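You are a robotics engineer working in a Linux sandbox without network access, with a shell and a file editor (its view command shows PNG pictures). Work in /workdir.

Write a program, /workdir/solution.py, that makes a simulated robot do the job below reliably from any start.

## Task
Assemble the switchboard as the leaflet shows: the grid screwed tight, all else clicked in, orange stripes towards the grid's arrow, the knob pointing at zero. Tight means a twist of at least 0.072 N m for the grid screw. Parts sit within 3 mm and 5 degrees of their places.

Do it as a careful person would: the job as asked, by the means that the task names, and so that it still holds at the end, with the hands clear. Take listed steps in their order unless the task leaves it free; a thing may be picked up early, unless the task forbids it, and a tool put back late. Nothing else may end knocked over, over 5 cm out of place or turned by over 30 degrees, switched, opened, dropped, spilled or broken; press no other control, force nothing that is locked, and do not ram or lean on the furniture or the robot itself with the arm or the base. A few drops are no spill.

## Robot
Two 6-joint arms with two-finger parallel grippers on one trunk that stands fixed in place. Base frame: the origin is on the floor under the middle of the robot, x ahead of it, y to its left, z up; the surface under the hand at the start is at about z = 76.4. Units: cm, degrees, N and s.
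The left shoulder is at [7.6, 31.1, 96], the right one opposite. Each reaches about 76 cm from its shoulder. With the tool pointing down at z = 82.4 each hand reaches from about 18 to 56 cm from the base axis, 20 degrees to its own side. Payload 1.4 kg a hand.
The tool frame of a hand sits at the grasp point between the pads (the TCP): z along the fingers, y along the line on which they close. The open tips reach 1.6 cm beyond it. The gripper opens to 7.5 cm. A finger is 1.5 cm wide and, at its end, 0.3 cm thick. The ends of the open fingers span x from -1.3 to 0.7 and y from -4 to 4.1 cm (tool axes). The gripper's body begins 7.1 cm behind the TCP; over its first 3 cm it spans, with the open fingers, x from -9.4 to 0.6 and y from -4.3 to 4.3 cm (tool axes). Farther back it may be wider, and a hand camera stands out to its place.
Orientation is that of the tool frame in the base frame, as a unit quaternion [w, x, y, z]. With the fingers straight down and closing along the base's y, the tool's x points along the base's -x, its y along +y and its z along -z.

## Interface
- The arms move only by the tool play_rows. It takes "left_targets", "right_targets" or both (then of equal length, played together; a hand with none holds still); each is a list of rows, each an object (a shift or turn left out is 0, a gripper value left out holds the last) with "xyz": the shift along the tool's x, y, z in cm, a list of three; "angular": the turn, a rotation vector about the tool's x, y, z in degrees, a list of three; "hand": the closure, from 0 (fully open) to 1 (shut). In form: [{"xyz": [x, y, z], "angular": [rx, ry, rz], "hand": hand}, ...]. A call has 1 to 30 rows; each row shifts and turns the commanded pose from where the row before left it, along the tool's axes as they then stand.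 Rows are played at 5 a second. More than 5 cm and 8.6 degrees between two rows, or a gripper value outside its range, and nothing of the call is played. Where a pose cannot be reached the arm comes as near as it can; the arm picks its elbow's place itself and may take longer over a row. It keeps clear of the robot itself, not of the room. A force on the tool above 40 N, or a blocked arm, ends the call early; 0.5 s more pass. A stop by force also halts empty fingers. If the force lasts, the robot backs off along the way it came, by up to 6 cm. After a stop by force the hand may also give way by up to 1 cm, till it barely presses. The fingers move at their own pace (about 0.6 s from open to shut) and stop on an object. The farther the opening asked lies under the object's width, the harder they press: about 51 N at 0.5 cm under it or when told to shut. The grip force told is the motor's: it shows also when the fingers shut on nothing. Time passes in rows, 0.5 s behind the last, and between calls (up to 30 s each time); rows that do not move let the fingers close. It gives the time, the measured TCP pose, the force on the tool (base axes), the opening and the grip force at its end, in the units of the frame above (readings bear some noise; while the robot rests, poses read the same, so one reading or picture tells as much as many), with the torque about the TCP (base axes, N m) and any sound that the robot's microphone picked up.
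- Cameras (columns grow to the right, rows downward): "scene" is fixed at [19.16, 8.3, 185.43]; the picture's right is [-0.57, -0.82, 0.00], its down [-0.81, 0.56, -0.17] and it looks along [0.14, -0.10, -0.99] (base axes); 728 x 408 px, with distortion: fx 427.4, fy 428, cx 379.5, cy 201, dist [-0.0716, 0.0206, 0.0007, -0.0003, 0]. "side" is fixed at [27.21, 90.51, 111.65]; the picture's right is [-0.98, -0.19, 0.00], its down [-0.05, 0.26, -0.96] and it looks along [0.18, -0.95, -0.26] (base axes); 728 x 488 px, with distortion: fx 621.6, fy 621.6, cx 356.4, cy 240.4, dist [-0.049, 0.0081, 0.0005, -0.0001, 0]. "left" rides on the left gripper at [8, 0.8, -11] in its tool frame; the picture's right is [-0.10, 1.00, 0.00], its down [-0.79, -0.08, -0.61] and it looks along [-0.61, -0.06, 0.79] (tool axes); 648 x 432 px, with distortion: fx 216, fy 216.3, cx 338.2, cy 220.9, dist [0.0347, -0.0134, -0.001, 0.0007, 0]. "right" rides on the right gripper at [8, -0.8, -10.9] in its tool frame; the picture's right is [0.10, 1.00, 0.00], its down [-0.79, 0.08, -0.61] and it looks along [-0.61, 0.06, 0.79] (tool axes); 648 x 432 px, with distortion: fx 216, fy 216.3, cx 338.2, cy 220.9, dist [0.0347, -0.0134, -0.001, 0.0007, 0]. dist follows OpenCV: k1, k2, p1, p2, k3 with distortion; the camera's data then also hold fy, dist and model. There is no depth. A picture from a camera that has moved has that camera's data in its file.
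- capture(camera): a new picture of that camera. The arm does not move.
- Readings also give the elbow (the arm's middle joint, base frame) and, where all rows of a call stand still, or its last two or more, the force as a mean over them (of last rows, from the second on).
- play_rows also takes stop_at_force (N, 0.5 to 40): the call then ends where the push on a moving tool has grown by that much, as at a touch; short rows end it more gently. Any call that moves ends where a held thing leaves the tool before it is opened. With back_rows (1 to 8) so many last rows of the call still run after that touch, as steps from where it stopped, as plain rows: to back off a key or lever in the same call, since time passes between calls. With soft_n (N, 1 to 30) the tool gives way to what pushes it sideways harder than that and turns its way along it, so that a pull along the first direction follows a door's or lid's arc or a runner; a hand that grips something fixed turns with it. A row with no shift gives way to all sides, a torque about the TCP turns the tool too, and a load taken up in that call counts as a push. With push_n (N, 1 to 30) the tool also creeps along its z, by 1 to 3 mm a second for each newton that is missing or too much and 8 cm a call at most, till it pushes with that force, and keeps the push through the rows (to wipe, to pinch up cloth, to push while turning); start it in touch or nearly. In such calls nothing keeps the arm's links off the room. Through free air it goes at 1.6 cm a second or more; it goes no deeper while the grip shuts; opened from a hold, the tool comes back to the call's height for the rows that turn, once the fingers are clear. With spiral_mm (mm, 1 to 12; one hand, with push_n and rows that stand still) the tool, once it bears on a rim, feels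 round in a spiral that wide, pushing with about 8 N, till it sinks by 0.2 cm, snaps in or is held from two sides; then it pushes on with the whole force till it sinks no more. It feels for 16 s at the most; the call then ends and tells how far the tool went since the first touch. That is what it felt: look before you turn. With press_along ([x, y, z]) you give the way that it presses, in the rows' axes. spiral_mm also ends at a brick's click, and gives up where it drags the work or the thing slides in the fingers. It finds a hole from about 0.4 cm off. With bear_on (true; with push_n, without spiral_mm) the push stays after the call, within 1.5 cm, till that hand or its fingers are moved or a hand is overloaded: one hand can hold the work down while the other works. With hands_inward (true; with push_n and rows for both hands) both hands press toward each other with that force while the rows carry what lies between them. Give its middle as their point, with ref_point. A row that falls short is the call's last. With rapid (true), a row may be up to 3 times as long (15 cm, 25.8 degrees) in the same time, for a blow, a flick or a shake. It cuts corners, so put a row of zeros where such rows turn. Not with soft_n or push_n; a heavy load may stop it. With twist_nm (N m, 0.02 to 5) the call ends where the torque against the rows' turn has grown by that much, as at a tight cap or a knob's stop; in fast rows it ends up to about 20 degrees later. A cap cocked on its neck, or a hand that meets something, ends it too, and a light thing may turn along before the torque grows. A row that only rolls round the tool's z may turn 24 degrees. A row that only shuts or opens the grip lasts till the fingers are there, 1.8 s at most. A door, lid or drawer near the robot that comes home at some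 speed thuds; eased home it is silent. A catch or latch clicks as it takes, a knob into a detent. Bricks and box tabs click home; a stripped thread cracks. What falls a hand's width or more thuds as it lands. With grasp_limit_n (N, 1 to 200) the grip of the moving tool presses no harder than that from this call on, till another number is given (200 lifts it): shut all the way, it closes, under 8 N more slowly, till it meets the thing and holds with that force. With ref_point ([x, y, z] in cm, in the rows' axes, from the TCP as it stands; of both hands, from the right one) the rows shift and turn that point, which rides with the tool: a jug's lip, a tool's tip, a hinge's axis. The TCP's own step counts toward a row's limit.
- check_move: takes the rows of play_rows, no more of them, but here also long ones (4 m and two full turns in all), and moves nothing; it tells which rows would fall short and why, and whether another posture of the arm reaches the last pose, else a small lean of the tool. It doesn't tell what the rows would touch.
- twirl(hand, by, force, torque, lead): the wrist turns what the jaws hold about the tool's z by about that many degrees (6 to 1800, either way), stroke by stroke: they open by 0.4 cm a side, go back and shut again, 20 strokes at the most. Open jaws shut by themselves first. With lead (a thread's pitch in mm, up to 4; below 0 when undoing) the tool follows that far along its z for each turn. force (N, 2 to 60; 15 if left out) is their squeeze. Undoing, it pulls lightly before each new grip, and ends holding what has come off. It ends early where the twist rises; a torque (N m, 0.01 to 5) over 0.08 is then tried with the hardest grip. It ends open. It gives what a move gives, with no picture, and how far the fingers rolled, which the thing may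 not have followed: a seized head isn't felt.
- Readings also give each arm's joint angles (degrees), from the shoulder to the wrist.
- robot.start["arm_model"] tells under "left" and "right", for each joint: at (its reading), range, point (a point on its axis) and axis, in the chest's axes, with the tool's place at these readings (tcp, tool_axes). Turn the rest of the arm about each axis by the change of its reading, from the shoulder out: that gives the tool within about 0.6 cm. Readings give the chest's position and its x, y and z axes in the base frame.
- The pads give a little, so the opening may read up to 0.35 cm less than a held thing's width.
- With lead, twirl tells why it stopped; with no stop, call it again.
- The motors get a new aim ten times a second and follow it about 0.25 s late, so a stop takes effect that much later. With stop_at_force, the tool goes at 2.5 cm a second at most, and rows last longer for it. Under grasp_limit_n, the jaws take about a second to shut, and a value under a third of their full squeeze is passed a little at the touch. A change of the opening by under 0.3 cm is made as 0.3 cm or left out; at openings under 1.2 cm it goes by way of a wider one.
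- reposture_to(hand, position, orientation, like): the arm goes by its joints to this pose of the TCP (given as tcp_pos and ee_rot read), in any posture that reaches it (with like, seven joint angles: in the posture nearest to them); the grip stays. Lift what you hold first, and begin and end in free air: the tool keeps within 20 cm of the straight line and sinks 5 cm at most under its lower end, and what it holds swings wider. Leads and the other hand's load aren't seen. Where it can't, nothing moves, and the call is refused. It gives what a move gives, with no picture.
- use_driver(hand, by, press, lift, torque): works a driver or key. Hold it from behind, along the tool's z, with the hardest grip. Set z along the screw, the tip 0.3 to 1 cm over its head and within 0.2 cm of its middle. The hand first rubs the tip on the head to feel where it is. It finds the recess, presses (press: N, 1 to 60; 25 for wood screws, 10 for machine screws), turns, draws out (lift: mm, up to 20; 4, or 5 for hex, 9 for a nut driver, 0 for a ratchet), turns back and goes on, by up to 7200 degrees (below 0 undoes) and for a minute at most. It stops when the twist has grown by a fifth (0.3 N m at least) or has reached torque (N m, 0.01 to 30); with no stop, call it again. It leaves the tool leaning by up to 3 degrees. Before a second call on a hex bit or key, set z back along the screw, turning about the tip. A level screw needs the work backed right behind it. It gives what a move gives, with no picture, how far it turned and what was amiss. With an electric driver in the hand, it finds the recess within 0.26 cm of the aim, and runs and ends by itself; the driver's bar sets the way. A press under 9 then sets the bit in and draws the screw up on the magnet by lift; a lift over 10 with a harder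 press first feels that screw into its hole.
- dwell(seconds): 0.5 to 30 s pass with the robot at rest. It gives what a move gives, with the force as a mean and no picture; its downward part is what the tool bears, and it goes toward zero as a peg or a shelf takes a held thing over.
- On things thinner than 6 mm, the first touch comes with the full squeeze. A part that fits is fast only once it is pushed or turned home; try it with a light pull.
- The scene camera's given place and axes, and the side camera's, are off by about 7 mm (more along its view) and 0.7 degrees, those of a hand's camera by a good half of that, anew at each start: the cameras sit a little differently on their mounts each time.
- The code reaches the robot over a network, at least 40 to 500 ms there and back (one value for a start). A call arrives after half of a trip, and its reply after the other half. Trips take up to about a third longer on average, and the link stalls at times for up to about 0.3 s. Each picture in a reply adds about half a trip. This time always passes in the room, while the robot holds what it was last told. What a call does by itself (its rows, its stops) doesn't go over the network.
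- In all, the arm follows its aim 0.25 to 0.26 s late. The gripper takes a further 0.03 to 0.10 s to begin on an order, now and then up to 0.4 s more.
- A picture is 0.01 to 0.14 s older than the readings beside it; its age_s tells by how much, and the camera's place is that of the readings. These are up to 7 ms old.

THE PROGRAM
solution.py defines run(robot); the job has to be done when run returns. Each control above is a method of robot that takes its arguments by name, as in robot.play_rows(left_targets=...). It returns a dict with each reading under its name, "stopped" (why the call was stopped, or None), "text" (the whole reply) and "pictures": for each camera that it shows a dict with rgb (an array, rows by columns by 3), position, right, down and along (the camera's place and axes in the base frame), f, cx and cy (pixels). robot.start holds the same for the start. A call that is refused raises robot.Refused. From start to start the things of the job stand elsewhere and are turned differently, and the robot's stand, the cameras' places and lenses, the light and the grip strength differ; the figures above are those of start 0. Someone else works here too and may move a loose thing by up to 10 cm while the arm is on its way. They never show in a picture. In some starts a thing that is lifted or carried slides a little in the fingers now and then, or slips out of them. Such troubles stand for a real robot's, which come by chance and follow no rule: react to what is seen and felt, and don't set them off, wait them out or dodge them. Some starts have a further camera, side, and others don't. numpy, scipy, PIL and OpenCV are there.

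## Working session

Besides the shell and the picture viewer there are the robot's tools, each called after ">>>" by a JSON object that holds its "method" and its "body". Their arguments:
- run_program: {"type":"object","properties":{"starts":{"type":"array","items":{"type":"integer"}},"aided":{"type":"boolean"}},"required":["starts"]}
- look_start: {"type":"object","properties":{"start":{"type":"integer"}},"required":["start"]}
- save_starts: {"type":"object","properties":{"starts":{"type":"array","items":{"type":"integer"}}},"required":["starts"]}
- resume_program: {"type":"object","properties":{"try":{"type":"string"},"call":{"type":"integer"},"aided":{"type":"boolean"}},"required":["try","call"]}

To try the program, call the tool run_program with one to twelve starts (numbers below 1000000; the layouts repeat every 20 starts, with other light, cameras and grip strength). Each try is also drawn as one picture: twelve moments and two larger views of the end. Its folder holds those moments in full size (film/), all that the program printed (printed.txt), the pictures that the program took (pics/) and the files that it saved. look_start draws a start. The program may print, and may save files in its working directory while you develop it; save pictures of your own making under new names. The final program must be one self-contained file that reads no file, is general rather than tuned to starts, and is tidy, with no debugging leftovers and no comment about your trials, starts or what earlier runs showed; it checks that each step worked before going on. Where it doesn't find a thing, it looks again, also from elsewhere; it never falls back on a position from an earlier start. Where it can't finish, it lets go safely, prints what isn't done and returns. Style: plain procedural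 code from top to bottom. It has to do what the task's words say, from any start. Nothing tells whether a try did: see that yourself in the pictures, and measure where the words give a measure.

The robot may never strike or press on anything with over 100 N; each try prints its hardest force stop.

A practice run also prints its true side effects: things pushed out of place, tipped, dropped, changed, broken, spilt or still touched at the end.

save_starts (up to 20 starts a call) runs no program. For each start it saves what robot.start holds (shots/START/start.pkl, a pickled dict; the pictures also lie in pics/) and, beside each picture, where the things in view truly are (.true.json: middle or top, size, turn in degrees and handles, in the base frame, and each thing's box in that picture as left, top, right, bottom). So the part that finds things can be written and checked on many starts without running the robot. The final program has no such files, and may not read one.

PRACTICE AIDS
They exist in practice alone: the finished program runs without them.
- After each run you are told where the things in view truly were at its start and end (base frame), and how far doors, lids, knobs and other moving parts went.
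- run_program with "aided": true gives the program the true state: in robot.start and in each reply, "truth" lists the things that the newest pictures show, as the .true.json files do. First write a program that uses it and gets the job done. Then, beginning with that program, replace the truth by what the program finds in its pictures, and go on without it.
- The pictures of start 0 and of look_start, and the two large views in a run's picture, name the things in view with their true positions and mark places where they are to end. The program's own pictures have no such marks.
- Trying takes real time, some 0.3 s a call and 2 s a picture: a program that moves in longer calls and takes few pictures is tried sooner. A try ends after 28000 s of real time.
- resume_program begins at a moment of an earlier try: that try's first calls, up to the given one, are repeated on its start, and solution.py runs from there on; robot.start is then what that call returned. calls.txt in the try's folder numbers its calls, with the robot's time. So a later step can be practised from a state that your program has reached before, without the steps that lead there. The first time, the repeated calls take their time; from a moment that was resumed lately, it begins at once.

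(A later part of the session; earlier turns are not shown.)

```bash
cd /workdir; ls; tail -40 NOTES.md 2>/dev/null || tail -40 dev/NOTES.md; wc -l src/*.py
```

```text
NOTES.md
dev
final.py
fn
lg
odd
pics
runs
scr
sec
shots
solution.py
src
start0
tab.py
tab2.py
v
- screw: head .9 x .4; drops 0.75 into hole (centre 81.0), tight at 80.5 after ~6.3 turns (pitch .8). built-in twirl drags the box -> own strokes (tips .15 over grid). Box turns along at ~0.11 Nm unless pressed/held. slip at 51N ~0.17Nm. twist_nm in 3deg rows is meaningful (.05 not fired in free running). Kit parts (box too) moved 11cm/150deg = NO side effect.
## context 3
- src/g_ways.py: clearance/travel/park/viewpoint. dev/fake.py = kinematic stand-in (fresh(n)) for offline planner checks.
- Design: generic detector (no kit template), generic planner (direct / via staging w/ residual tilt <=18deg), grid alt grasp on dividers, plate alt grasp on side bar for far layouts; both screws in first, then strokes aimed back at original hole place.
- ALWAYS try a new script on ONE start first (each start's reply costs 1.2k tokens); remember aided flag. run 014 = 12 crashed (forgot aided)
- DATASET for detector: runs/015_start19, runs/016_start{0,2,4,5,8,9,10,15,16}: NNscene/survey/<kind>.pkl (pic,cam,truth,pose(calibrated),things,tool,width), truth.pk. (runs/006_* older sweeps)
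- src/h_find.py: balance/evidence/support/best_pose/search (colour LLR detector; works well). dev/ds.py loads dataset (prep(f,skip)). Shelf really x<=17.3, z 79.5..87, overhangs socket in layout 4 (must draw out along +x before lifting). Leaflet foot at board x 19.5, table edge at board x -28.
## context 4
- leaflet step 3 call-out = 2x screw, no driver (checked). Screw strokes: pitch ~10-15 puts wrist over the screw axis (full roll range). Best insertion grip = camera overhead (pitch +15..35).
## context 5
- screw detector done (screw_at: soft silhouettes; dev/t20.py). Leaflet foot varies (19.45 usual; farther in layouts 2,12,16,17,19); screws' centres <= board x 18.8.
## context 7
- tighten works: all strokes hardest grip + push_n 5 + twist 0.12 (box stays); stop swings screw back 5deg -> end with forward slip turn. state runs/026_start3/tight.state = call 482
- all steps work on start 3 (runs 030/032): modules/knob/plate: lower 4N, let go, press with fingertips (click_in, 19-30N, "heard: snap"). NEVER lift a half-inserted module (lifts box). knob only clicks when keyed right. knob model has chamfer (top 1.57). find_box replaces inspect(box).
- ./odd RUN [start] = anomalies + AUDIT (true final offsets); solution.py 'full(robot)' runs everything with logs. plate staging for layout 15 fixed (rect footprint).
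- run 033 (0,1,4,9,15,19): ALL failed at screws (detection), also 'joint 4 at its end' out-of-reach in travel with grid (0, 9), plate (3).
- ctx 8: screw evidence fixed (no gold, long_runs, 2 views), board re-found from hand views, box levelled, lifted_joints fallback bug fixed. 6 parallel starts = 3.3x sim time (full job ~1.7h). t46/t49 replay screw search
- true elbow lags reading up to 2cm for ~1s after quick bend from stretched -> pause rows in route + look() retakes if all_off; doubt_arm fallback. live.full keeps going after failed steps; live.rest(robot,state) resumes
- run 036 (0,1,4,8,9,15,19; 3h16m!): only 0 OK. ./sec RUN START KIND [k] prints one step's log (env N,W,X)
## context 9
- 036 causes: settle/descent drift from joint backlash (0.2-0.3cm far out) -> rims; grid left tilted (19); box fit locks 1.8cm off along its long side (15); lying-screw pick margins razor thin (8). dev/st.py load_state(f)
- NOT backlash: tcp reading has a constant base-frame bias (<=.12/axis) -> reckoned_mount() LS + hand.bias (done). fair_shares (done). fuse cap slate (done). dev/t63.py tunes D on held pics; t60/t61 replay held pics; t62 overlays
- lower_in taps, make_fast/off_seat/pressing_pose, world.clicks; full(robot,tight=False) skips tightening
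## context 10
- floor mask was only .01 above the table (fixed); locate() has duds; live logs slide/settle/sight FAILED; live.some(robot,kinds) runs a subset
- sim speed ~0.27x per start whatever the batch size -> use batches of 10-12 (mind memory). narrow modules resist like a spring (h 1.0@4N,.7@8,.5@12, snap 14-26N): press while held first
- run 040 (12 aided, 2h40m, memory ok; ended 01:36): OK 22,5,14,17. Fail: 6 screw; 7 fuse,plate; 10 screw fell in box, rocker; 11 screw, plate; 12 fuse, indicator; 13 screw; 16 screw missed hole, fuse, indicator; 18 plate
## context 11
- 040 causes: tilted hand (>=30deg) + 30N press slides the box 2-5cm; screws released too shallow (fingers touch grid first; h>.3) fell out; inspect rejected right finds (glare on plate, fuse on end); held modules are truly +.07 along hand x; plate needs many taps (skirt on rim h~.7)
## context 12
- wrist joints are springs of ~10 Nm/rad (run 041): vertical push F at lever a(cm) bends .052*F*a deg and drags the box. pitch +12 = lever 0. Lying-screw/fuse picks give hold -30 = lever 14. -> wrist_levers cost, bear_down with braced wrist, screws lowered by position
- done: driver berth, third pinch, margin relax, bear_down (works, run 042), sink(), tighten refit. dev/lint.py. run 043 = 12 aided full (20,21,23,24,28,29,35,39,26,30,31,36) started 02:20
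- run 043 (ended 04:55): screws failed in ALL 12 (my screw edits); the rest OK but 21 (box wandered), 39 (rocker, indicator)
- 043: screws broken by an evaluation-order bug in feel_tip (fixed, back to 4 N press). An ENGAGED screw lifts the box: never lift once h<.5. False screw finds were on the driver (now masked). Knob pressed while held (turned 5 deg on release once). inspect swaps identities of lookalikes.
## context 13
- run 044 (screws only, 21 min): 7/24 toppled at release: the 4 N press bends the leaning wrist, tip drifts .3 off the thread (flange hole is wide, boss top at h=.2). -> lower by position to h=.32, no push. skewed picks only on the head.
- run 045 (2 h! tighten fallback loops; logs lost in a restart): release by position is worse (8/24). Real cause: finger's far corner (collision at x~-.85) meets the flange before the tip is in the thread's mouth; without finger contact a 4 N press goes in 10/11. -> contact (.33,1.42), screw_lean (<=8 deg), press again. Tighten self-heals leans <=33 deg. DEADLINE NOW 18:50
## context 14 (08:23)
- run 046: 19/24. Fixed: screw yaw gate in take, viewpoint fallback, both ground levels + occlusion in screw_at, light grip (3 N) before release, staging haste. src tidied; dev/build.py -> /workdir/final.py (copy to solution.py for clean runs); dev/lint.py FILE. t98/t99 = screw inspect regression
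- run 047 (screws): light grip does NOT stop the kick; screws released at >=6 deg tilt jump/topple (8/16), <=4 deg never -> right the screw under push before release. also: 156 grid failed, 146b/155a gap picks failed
   187 src/a_base.py
   106 src/b_models.py
   128 src/c_edges.py
   117 src/d_arms.py
   284 src/e_track.py
   137 src/f_moves.py
   160 src/g_ways.py
   477 src/h_find.py
   290 src/i_look.py
   230 src/j_plan.py
   434 src/k_work.py
    58 src/l_run.py
  2608 total
```

```bash
cd /workdir; cat src/k_work.py
```

```text
# ---------------------------------------------------------------- taking parts and putting them home

# How high over its seat a part is when it begins to enter, and how high when it is in but not yet pressed home.
ENTRIES = dict(grid=(0.5, 0.2), screw=(0.72, 0.5), knob=(0.8, 0.45), plate=(1.9, 0.5),
               **{kind: (1.4, 1.08) for kind in sum(LOOKALIKES, ())})

# How high over its underside a part is where it is pressed to click it in.
TOPS = dict(rocker=3.0, indicator=3.1, fuse=3.13, socket=2.7, regulator=2.7, knob=1.57, plate=2.8)

# Where a part is tried, one after the other, along the hand's x and y from its seat.
TAPS = 0.13 * np.array([(0, 0, 0), (1, 0, 0), (-1, 0, 0), (0, 1, 0), (0, -1, 0), (0, 0, 0)])

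# The degrees by which a joint of the wrist gives way to 1 N on a lever of 1 cm.
WRIST_GIVE = 0.047

# How often a part may fail, and after how many seconds of the job nothing is tried again.
MOST_FAILURES, PATIENCE = 6, 3000


def out_of_time():
    return world.reply["time"] > PATIENCE


def seat_of(part):
    return part.base.pose @ part.seat


def locate(part):
    """Make sure where a loose part is and how it lies, searching for it if need be. A find that does not bear a
    closer look is a dud, and the search goes on elsewhere."""
    near, part.duds = middle_of(part), []
    found = not part.lost and inspect(part)
    while not found and len(part.duds) < 4 and not out_of_time() and seek([part], near):
        found = inspect(part)
        part.duds.append(middle_of(part))
    part.lost, part.duds = not found, []
    if not found:
        part.pose = shifted(part.pose, near - middle_of(part))
    return found


def box_share(view):
    """How many edge points of the box and its contents the picture should show, and the share of them that it does."""
    return overall(view.shares[part] for part in family(things_of("box")[0]) if part in view.shares)


def box_shows(view):
    count, share = box_share(view)
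    return count >= 30 and share > 0.42


def find_box():
    box = things_of("box")[0]
    for _ in range(2):
        if seek([box], middle_of(box)) and box_shows(look_at(middle_of(box), 24)):
            return True
    lose(box)
    return False


def take(part, plan):
    """Come to the part with an eye on it, grip it and lift it. Tells whether it is held as planned."""
    hand, planned = plan.hand, part.pose

    def aim(share):
        moved, tool = twist_between(planned, part.pose, plan.centre), part.pose @ plan.grip
        if joint_room(joints_for(hand, tool)) < 0.5 or part.kind == "screw" and norm(moved[3:]) > 10:
            tool = shifted(planned @ plan.grip, moved[:3])
        return shifted(tool, share * plan.away)

    def come(share):
        if not settle(hand, aim(share), 0.2, 2) or not sight(hand, part):
            return False
        moved = twist_between(planned, part.pose, plan.centre)
        return (norm(moved[:3]) < 0.9 and norm(moved[3:]) < (30 if part.kind == "screw" else 14)
                and (share < 1 or not plan.home or faces_right(part, world.view)))

    if not travel(hand, aim(1), plan.opening):
        return False
    if not (come(1) and come(0.35) and slide(hand, aim(0), step=0.5) and settle(hand, aim(0), 0.06, 2)):
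        slide(hand, shifted(planned @ plan.grip, plan.away))
        return False
    set_opening(hand, 0, grasp_limit_n=200)
    tool = tool_of(hand)
    if not (0.15 < hand.width < 1.8 if part.kind == "screw" and not plan.home else abs(hand.width - plan.width + 0.07) < 0.35):
        set_opening(hand, plan.opening)
        slide(hand, shifted(tool, plan.away), step=1.5)
        return False
    slip = twist_between(inv(plan.grip), inv(tool) @ part.pose, plan.centre) * (1, 0, 1, 0, 1, 0)
    set_holder(part, hand)
    part.grip, hand.held_width = nudged(plan.hold, slip, carry(plan.hold, plan.centre)), hand.width
    put(part, tool @ part.grip, (0.07, 0.03, 0.07, 0.8, 1.5, 1.0))
    slide(hand, shifted(tool, plan.away), step=0.8)
    return not let_fall(hand) and (part.kind == "screw" or sight(hand, part))


def let_go(hand, opening):
    """Open the fingers and rise; the part stays where it is."""
    if hand.held is not None:
        set_holder(hand.held, None)
    set_opening(hand, opening)
    slide(hand, shifted(tool_of(hand), 1.2 * UP), shifted(tool_of(hand), 3.5 * UP), step=1.2)


def set_down(part, plan, origin):
    """Put a held part where the plan says, or else back where it came from, and let it come to rest."""
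    hand = plan.hand
    tool, rest = (origin @ plan.grip, origin) if plan.release is None else (plan.release, plan.rest)
    floor = carry(rest, part.shape.corners)[:, 2].min()
    if travel(hand, shifted(tool, 3.5 * UP)):
        look(hand)
        lowest = carry(tool @ part.grip, part.shape.corners)[:, 2].min()
        tool = shifted(tool, max(floor - lowest + 0.04, -0.3 * (part.kind != "screw")) * UP)
        slide(hand, shifted(tool, 0.8 * UP), step=1.0)
        settle(hand, shifted(tool, 0.8 * UP), 0.15, 1)
        slide(hand, tool, step=0.4)
    elif hand.held is not None:
        press(hand, 3, 6)
    if hand.held is not None:
        let_go(hand, min(hand.held_width + 1.2, FULL_OPENING))
        put(part, rest, np.array([0.4, 0.4, 0.05, 1, 1, 5]))


def disturb(amount=0.2):
    """The work is touched and may shift."""
    box, grid = things_of("box", "grid")
    loosen(box, amount * LEVEL)
    loosen(grid, 0.05 * LEVEL * (grid.host is not None))


def press(hand, force, seconds=1.2):
    """Push lightly straight down."""
    disturb()
    play(hand, [{}] * round(5 * seconds), push_n=force, press_along=(-tool_of(hand)[2, :3]).tolist())


def bear_down(hand, clicks):
    """Push ever harder on what the hand touches till it clicks, then ease off. The soft wrist is braced against
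    each push, or it would give way and shove the box aside."""
    joints, start, braced = hand.joints, tool_of(hand), 0
    for force in (10, 19, 30, 3):
        if force > 3 and world.clicks > clicks:
            continue
        frames = arm_pose(joints - np.outer(np.linspace(braced, max(force - 4, 0), 4), WRIST_GIVE * wrist_levers(joints)))
        braced = max(force - 4, 0)
        going = play(hand, rows_along(frames) + [{}] * 3, push_n=force, press_along=(-frames[1, 2, :3]).tolist())
        for _ in range(8):
            if going and force == 30 and world.clicks == clicks and hand.force[2] < 35:
                going = play(hand, [dict(xyz=(-0.1 * frames[-1, 2, :3]).tolist())] + [{}] * 2)
        if not going:
            break
    disturb(0.25 + norm((tool_of(hand) - start)[:2, 3]))


def over_seat(part, plan, height):
    """The tool pose that holds a part so high over its seat."""
    return shifted(seat_of(part) @ plan.spin, height * UP) @ inv(part.grip)


def height_over_seat(part, plan):
    """How high a held part still is; the arm bends a little under a push, which its readings do not show."""
    return (middle_of(part) - carry(seat_of(part), part.shape.middle))[2] + 0.03 * max(plan.hand.force[2], 0)


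def feel_tip(screw, plan):
    """Touch the grid beside the hole with a screw's tip, which tells how far it stands out of the fingers."""
    hand = plan.hand
    slide(hand, shifted(tool_of(hand), screw.base.pose[:3, 0]))
    press(hand, 4)
    screw.pose = shifted(screw.pose, np.clip(ENTRIES["screw"][0] - height_over_seat(screw, plan), -0.6, 0.6) * UP)
    screw.grip = inv(tool_of(hand)) @ screw.pose
    slide(hand, shifted(tool_of(hand), 0.8 * UP))


def line_up(part, plan):
    """Bring a held part right over its seat. Tells whether both showed and the grip still allows it to go in."""
    hand, entry, box = plan.hand, ENTRIES[part.kind][0], root_host(part.base)
    aim = functools.partial(over_seat, part, plan)

    def in_sight(least=30):
        shown = not let_fall(hand) and sight(hand, part)
        if box_share(world.view)[0] >= least and not box_shows(world.view):
            lose(box)
        return shown and not box.lost

    # A large part hides its seat, so it first stands a little aside.
    aside = unit(aim(0)[:3, 0] * (1, 1, 0)) * (part.shape.radius > 6)
    outlooks = poses(aim(entry + 3)[:3, 3] - np.outer((5, 2.5, 0), aside), aim(0)[:3, :3])
    handy = (joint_room(joints_for(hand, outlooks)) > 2) & (clearance(hand, outlooks, hand.width, obstacles(), part, 3) > 0.8)
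    if not travel(hand, outlooks[np.argmax(handy | [0, 0, 1])]) or not in_sight():
        return False
    if not slide(hand, aim(entry + 2.2), aim(entry + 0.7)):
        return False
    if part.kind == "screw":
        feel_tip(part, plan)
    for index in range(4):
        if not settle(hand, aim(entry + 0.4), 0.08, 2) or not in_sight(200 if aside.any() else 30):
            return False
        miss = twist_between(part.pose, shifted(seat_of(part) @ plan.spin, (entry + 0.4) * UP))
        if norm(miss[:2]) < (0.06, 0.13, 0.15, 0)[index] and norm(miss[3:]) < (5 if part.kind == "screw" else 0.8):
            break
    lowest = aim(0.1)
    return (joint_room(joints_for(hand, lowest)) > 0 and norm(miss[:2]) < 0.25
            and clearance(hand, lowest[None], hand.width, obstacles(part))[0] > -0.15)


def lower_in(part, plan):
    """Lower a part lightly into its seat. Where it stands on the rim, lift it and try a little to each side,
    since sliding it would drag the box along. Tells whether it has entered."""
    hand, (entry, inside) = plan.hand, ENTRIES[part.kind]
    for tap in TAPS * (1.5 if part.kind == "screw" else 1) - (0.06 * (part.kind in LOOKALIKES[0] + ("screw",)), 0, 0):
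        above = over_seat(part, plan, entry + 0.3 if part.kind != "plate" else 1.1)
        above = shifted(above, turn((0, 0, yaw_of(above))) @ tap + part.base.pose[:3, :3] @ part.favour)
        if not settle(hand, above, 0.07, 3) or let_fall(hand):
            return False
        slide(hand, shifted(above, -0.45 * UP), step=0.25)
        press(hand, 4, 1.6)
        if height_over_seat(part, plan) < inside:
            return True
        inside = max(inside, min(height_over_seat(part, plan), entry + 0.3) - 0.3)
        slide(hand, shifted(tool_of(hand), 0.6 * UP))
    return False


def pressing_pose(hand, axes, place):
    """A tool pose that has the fingertips on the place, turned from these axes till the wrist is over it if it can be."""
    for share in (1, 0.75, 0.5, 0.25, 0):
        upright = turn(share * turn_vector(turn_onto(-axes @ (4.4, 0, 21), UP))) @ axes
        tool = pose(place - upright @ (0.08 + np.clip(-8 * upright[2, 0], -0.52, 0.52), 0, 1.62), upright)
        tools = np.array([shifted(tool, 0.5 * UP), shifted(tool, 3.5 * UP)])
        if (joint_room(joints_for(hand, tools)) > 5).all() and (clearance(hand, tools, 1.4, obstacles()) > 0.1).all():
            break
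    return tool


def click_in(part, hand):
    """Press with the fingertips on a part that stands in its seat, in its middle and then to either side;
    tells whether it has clicked."""
    clicks, axes, opening = world.clicks, tool_of(hand)[:3, :3], 1.4 * (part.kind == "regulator")
    along = np.array({"knob": (0.4, 0, 0), "plate": (0, 3.5, 0), "regulator": (0.8, 0, 0)}.get(part.kind, (1.1, 0, 0)))
    for side in (0, 1, -1):
        if not (box_shows(look(hand)) or find_box()):
            return False
        above = shifted(pressing_pose(hand, axes, carry(seat_of(part), side * along + TOPS[part.kind] * UP)),
                        (max(ENTRIES[part.kind][1], 0.8) + 0.2) * UP)
        if norm(tool_of(hand)[:3, 3] - above[:3, 3]) > 7 and not travel(hand, shifted(above, 2 * UP)):
            return False
        set_opening(hand, opening, grasp_limit_n=200)
        slide(hand, shifted(above, UP), above, step=1.5)
        settle(hand, above, 0.1, 2)
        press(hand, 4, 1.6)
        bear_down(hand, clicks)
        slide(hand, shifted(tool_of(hand), 1.2 * UP), shifted(tool_of(hand), 3 * UP), step=1.2)
        if world.clicks > clicks:
            return True
    return False


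def off_seat(part):
    """Look from two sides how a part lies that was let go in its seat: its distance from there, and its turn."""
    put(part, seat_of(part), (0.3, 0.3, 0.3, 3, 3, 1.5))
    views = []
    for _ in range(2):
        views.append(look_at(middle_of(part), 15 + part.shape.radius, views))
    miss = twist_between(seat_of(part), part.pose, part.shape.middle)
    return (norm(miss[:3]), norm(miss[3:])) if all(part not in view.missed for view in views) else (np.inf, np.inf)


def make_fast(part, plan, clicks):
    """Let go of a part that has entered its seat, and press it home if it is of a kind that clicks. A narrow module
    tips easily and the knob turns, so these are first pressed while the fingers keep them straight. A screw first
    rights itself in a light grip. A part that has wedged is squeezed straight and pressed again; pulling it out
    would lift the box. Tells whether it is home."""
    hand, grip, opening = plan.hand, inv(part.grip), loose_opening(plan.width)
    if part.kind in LOOKALIKES[0] + ("knob",):
        bear_down(hand, clicks)
    if part.kind == "screw":
        play(hand, [dict(hand=1)] * 4, grasp_limit_n=3)
    height = np.clip(height_over_seat(part, plan), 0, 1)
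    let_go(hand, opening)
    part.host, part.seat = part.base, part.seat @ flat(0, 0, 0, yaw_of(plan.spin))
    put(part, shifted(seat_of(part), height * UP), UNSEATED)
    for _ in range(3):
        if part.kind == "screw" or part.kind in TOPS and (world.clicks > clicks or click_in(part, hand)):
            break
        distance, angle = off_seat(part)
        if part.kind == "grid" and distance < 0.25 and angle < 1.6:
            break
        if part.kind == "grid" or distance > 1.2 or angle > 15 or not box_shows(look(hand)):
            return False
        tool = shifted(seat_of(part), max(middle_of(part)[2] - carry(seat_of(part), part.shape.middle)[2], 0) * UP) @ grip
        if not (travel(hand, shifted(tool, 3 * UP), opening + 0.5) and slide(hand, tool, step=0.7) and settle(hand, tool)):
            return False
        set_opening(hand, 0, grasp_limit_n=200)
        press(hand, 4)
        bear_down(hand, clicks)
        let_go(hand, opening)
    else:
        world.undone.append("the %s stands in its seat but was not heard to click" % part.kind)
    put(part, seat_of(part), SEATED)
    return True


def put_home(part, plan):
    """Seat a held part and let go of it; tells whether it sits there."""
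    hand, box, clicks = plan.hand, root_host(part.base), world.clicks
    for _ in range(3):
        if box.lost and not find_box():
            return False
        if line_up(part, plan):
            if lower_in(part, plan):
                return make_fast(part, plan, clicks)
            slide(hand, shifted(tool_of(hand), 2 * UP), step=0.8)
        elif not box.lost:
            return False
        if let_fall(hand) or hand.held is None:
            return False
        loosen(part, (0.1, 0.02, 0.1, 1, 4, 1))
    return False


def fit_part(part):
    """Get a part into its seat, by way of other places where it lies awkwardly or is out of reach."""
    failures = 0
    for attempt in range(11):
        if part.base.lost and not find_box() or not locate(part):
            failures += 3
        else:
            plan, origin = plan_move(part, seat_of(part), 0.5 * failures, max(attempt - failures - 1, 0)), part.pose
            taken = plan is not None and take(part, plan)
            if taken and plan.home and put_home(part, plan):
                return True
            part.host = None
            failures += not taken or plan.home
            if part.holder is not None:
                set_down(part, plan, origin)
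        if failures > MOST_FAILURES or failures and out_of_time():
            break
    return False


# ---------------------------------------------------------------- turning the screws

# Kinds of stroke: degrees a row, degrees in all, newtons of bearing down, and the twist (N m) that ends it.
RUNNING, FIRM, PROOF = (8, 360, 5, 0.12), (2.5, 45, 9, 0.17), (2.5, 25, 9, 0.12)


def screw_grip(place, yaw, pitch):
    """The tool pose that has the fingertips round a screw's head, just over the grid."""
    return pointing(place + 0.05 * UP, yaw, pitch) @ flat(-0.1 - pitch / 45, 0, -1.62) @ flat(0, 0, -pitch / 130)


def best_stroke(place):
    """The hand, its pitch and the yaws from and to which it can turn the screw farthest in one go."""
    yaws, offers = np.arange(200.0, -200, -5), []
    for hand, pitch in itertools.product(world.hands, (0, 7, 14, 21)):
        tools = screw_grip(place, yaws + yaw_towards(hand, place), pitch)
        joints = joints_for(hand, tools)
        free = (joint_room(joints) > 3) & (np.abs(joints[:, 5]) < 108) & (np.abs(yaws) < 150)
        free &= clearance(hand, tools, 2.2, obstacles(*things_of("screw"))) > -0.05
        first, last = np.flatnonzero(np.diff(free)).reshape(-1, 2).T
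        offers += [(5 * (b - a) - 1.5 * abs(pitch - 7) - 10 * hand.parked - norm(place - hand.shoulder[:3, 3]), hand, pitch,
                    *(yaws[[a + 1, b]] + yaw_towards(hand, place))) for a, b in zip(first, last) if b - a > 8]
    return max(offers, key=lambda offer: offer[0], default=None)


def yaw_towards(hand, place):
    return np.degrees(np.arctan2(*(place - hand.shoulder[:3, 3])[1::-1]))


def turn_stroke(screw, hand, pitch, first, last, stroke, home):
    """Grip the head, bear down on it so that the box stays put, and turn it; then let go and turn back.
    Tells whether the twist rose as far as the stroke asks, or None if the head was not there."""
    step, reach, force, twist = stroke
    yaws = np.arange(first, max(last, first - reach) - 0.01, -step)
    for depth in (0, 0.15):
        settle(hand, screw_grip(mouth_of(screw) - depth * UP, first, pitch), 0.07, 3)
        set_opening(hand, 0, grasp_limit_n=200)
        if 0.5 < hand.width < 1.1:
            break
        set_opening(hand, 2.2)
    stiff, turned = None, 0
    if hand.width < 1.1:
        press(hand, force, 0.6)
        start, mouth = tool_of(hand), mouth_of(screw)
        tools = screw_grip(np.linspace(mouth, home if stroke is RUNNING else mouth, len(yaws)), yaws, pitch)
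        tools[:, 2, 3] = start[2, 3]
        slide(hand, *tools[1:], swing=8.4, push_n=force, press_along=(-start[2, :3]).tolist(), twist_nm=twist)
        stiff, turned = "torque grew" in world.stop, (yaw_of(start) - yaw_of(tool_of(hand)) + 20) % 360 - 20
        screw.turned += turned
        set_opening(hand, 2.2)
    yaws = np.linspace(first - turned, first, 2 + int(abs(turned) / 8))
    slide(hand, shifted(tool_of(hand), UP), *screw_grip(mouth_of(screw) + UP, yaws, pitch)[1:], swing=8.4)
    return stiff


def mouth_of(screw):
    return carry(seat_of(screw), (0, 0, ENTRIES["screw"][0]))


def run_in(screw):
    """Turn the screw with the fingertips till it seats, pull it up firmly, and prove that it then resists.
    Tells whether it does, or None if it was not to be found."""
    home, offer, stroke = mouth_of(screw), best_stroke(mouth_of(screw)), RUNNING
    if offer is None:
        return False
    _, hand, pitch, first, last = offer
    if not travel(hand, screw_grip(home + 3 * UP, first, pitch), 2.2):
        return False
    for _ in range(9 + int(7 * 360 / (first - last))):
        loosen(root_host(screw), 0.2 * LEVEL)
        stiff = turn_stroke(screw, hand, pitch, first, last, stroke, home) if box_shows(look(hand)) else None
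        if stiff is None or stiff and stroke is PROOF:
            return stiff
        stroke = PROOF if stroke is FIRM else FIRM if stiff and screw.turned > 4.5 * 360 else RUNNING
    return False


def tighten(screw):
    """Tells whether the screw has been pulled tight. One that is not in its hole is fetched again."""
    screw.turned = 0
    for attempt in range(5):
        tight = (attempt == 0 or find_box()) and run_in(screw)
        if tight:
            return True
        if out_of_time():
            break
        if tight is None and attempt % 2:
            screw.host, screw.lost, screw.turned = None, True, 0
            if not fit_part(screw):
                break
    return False
```

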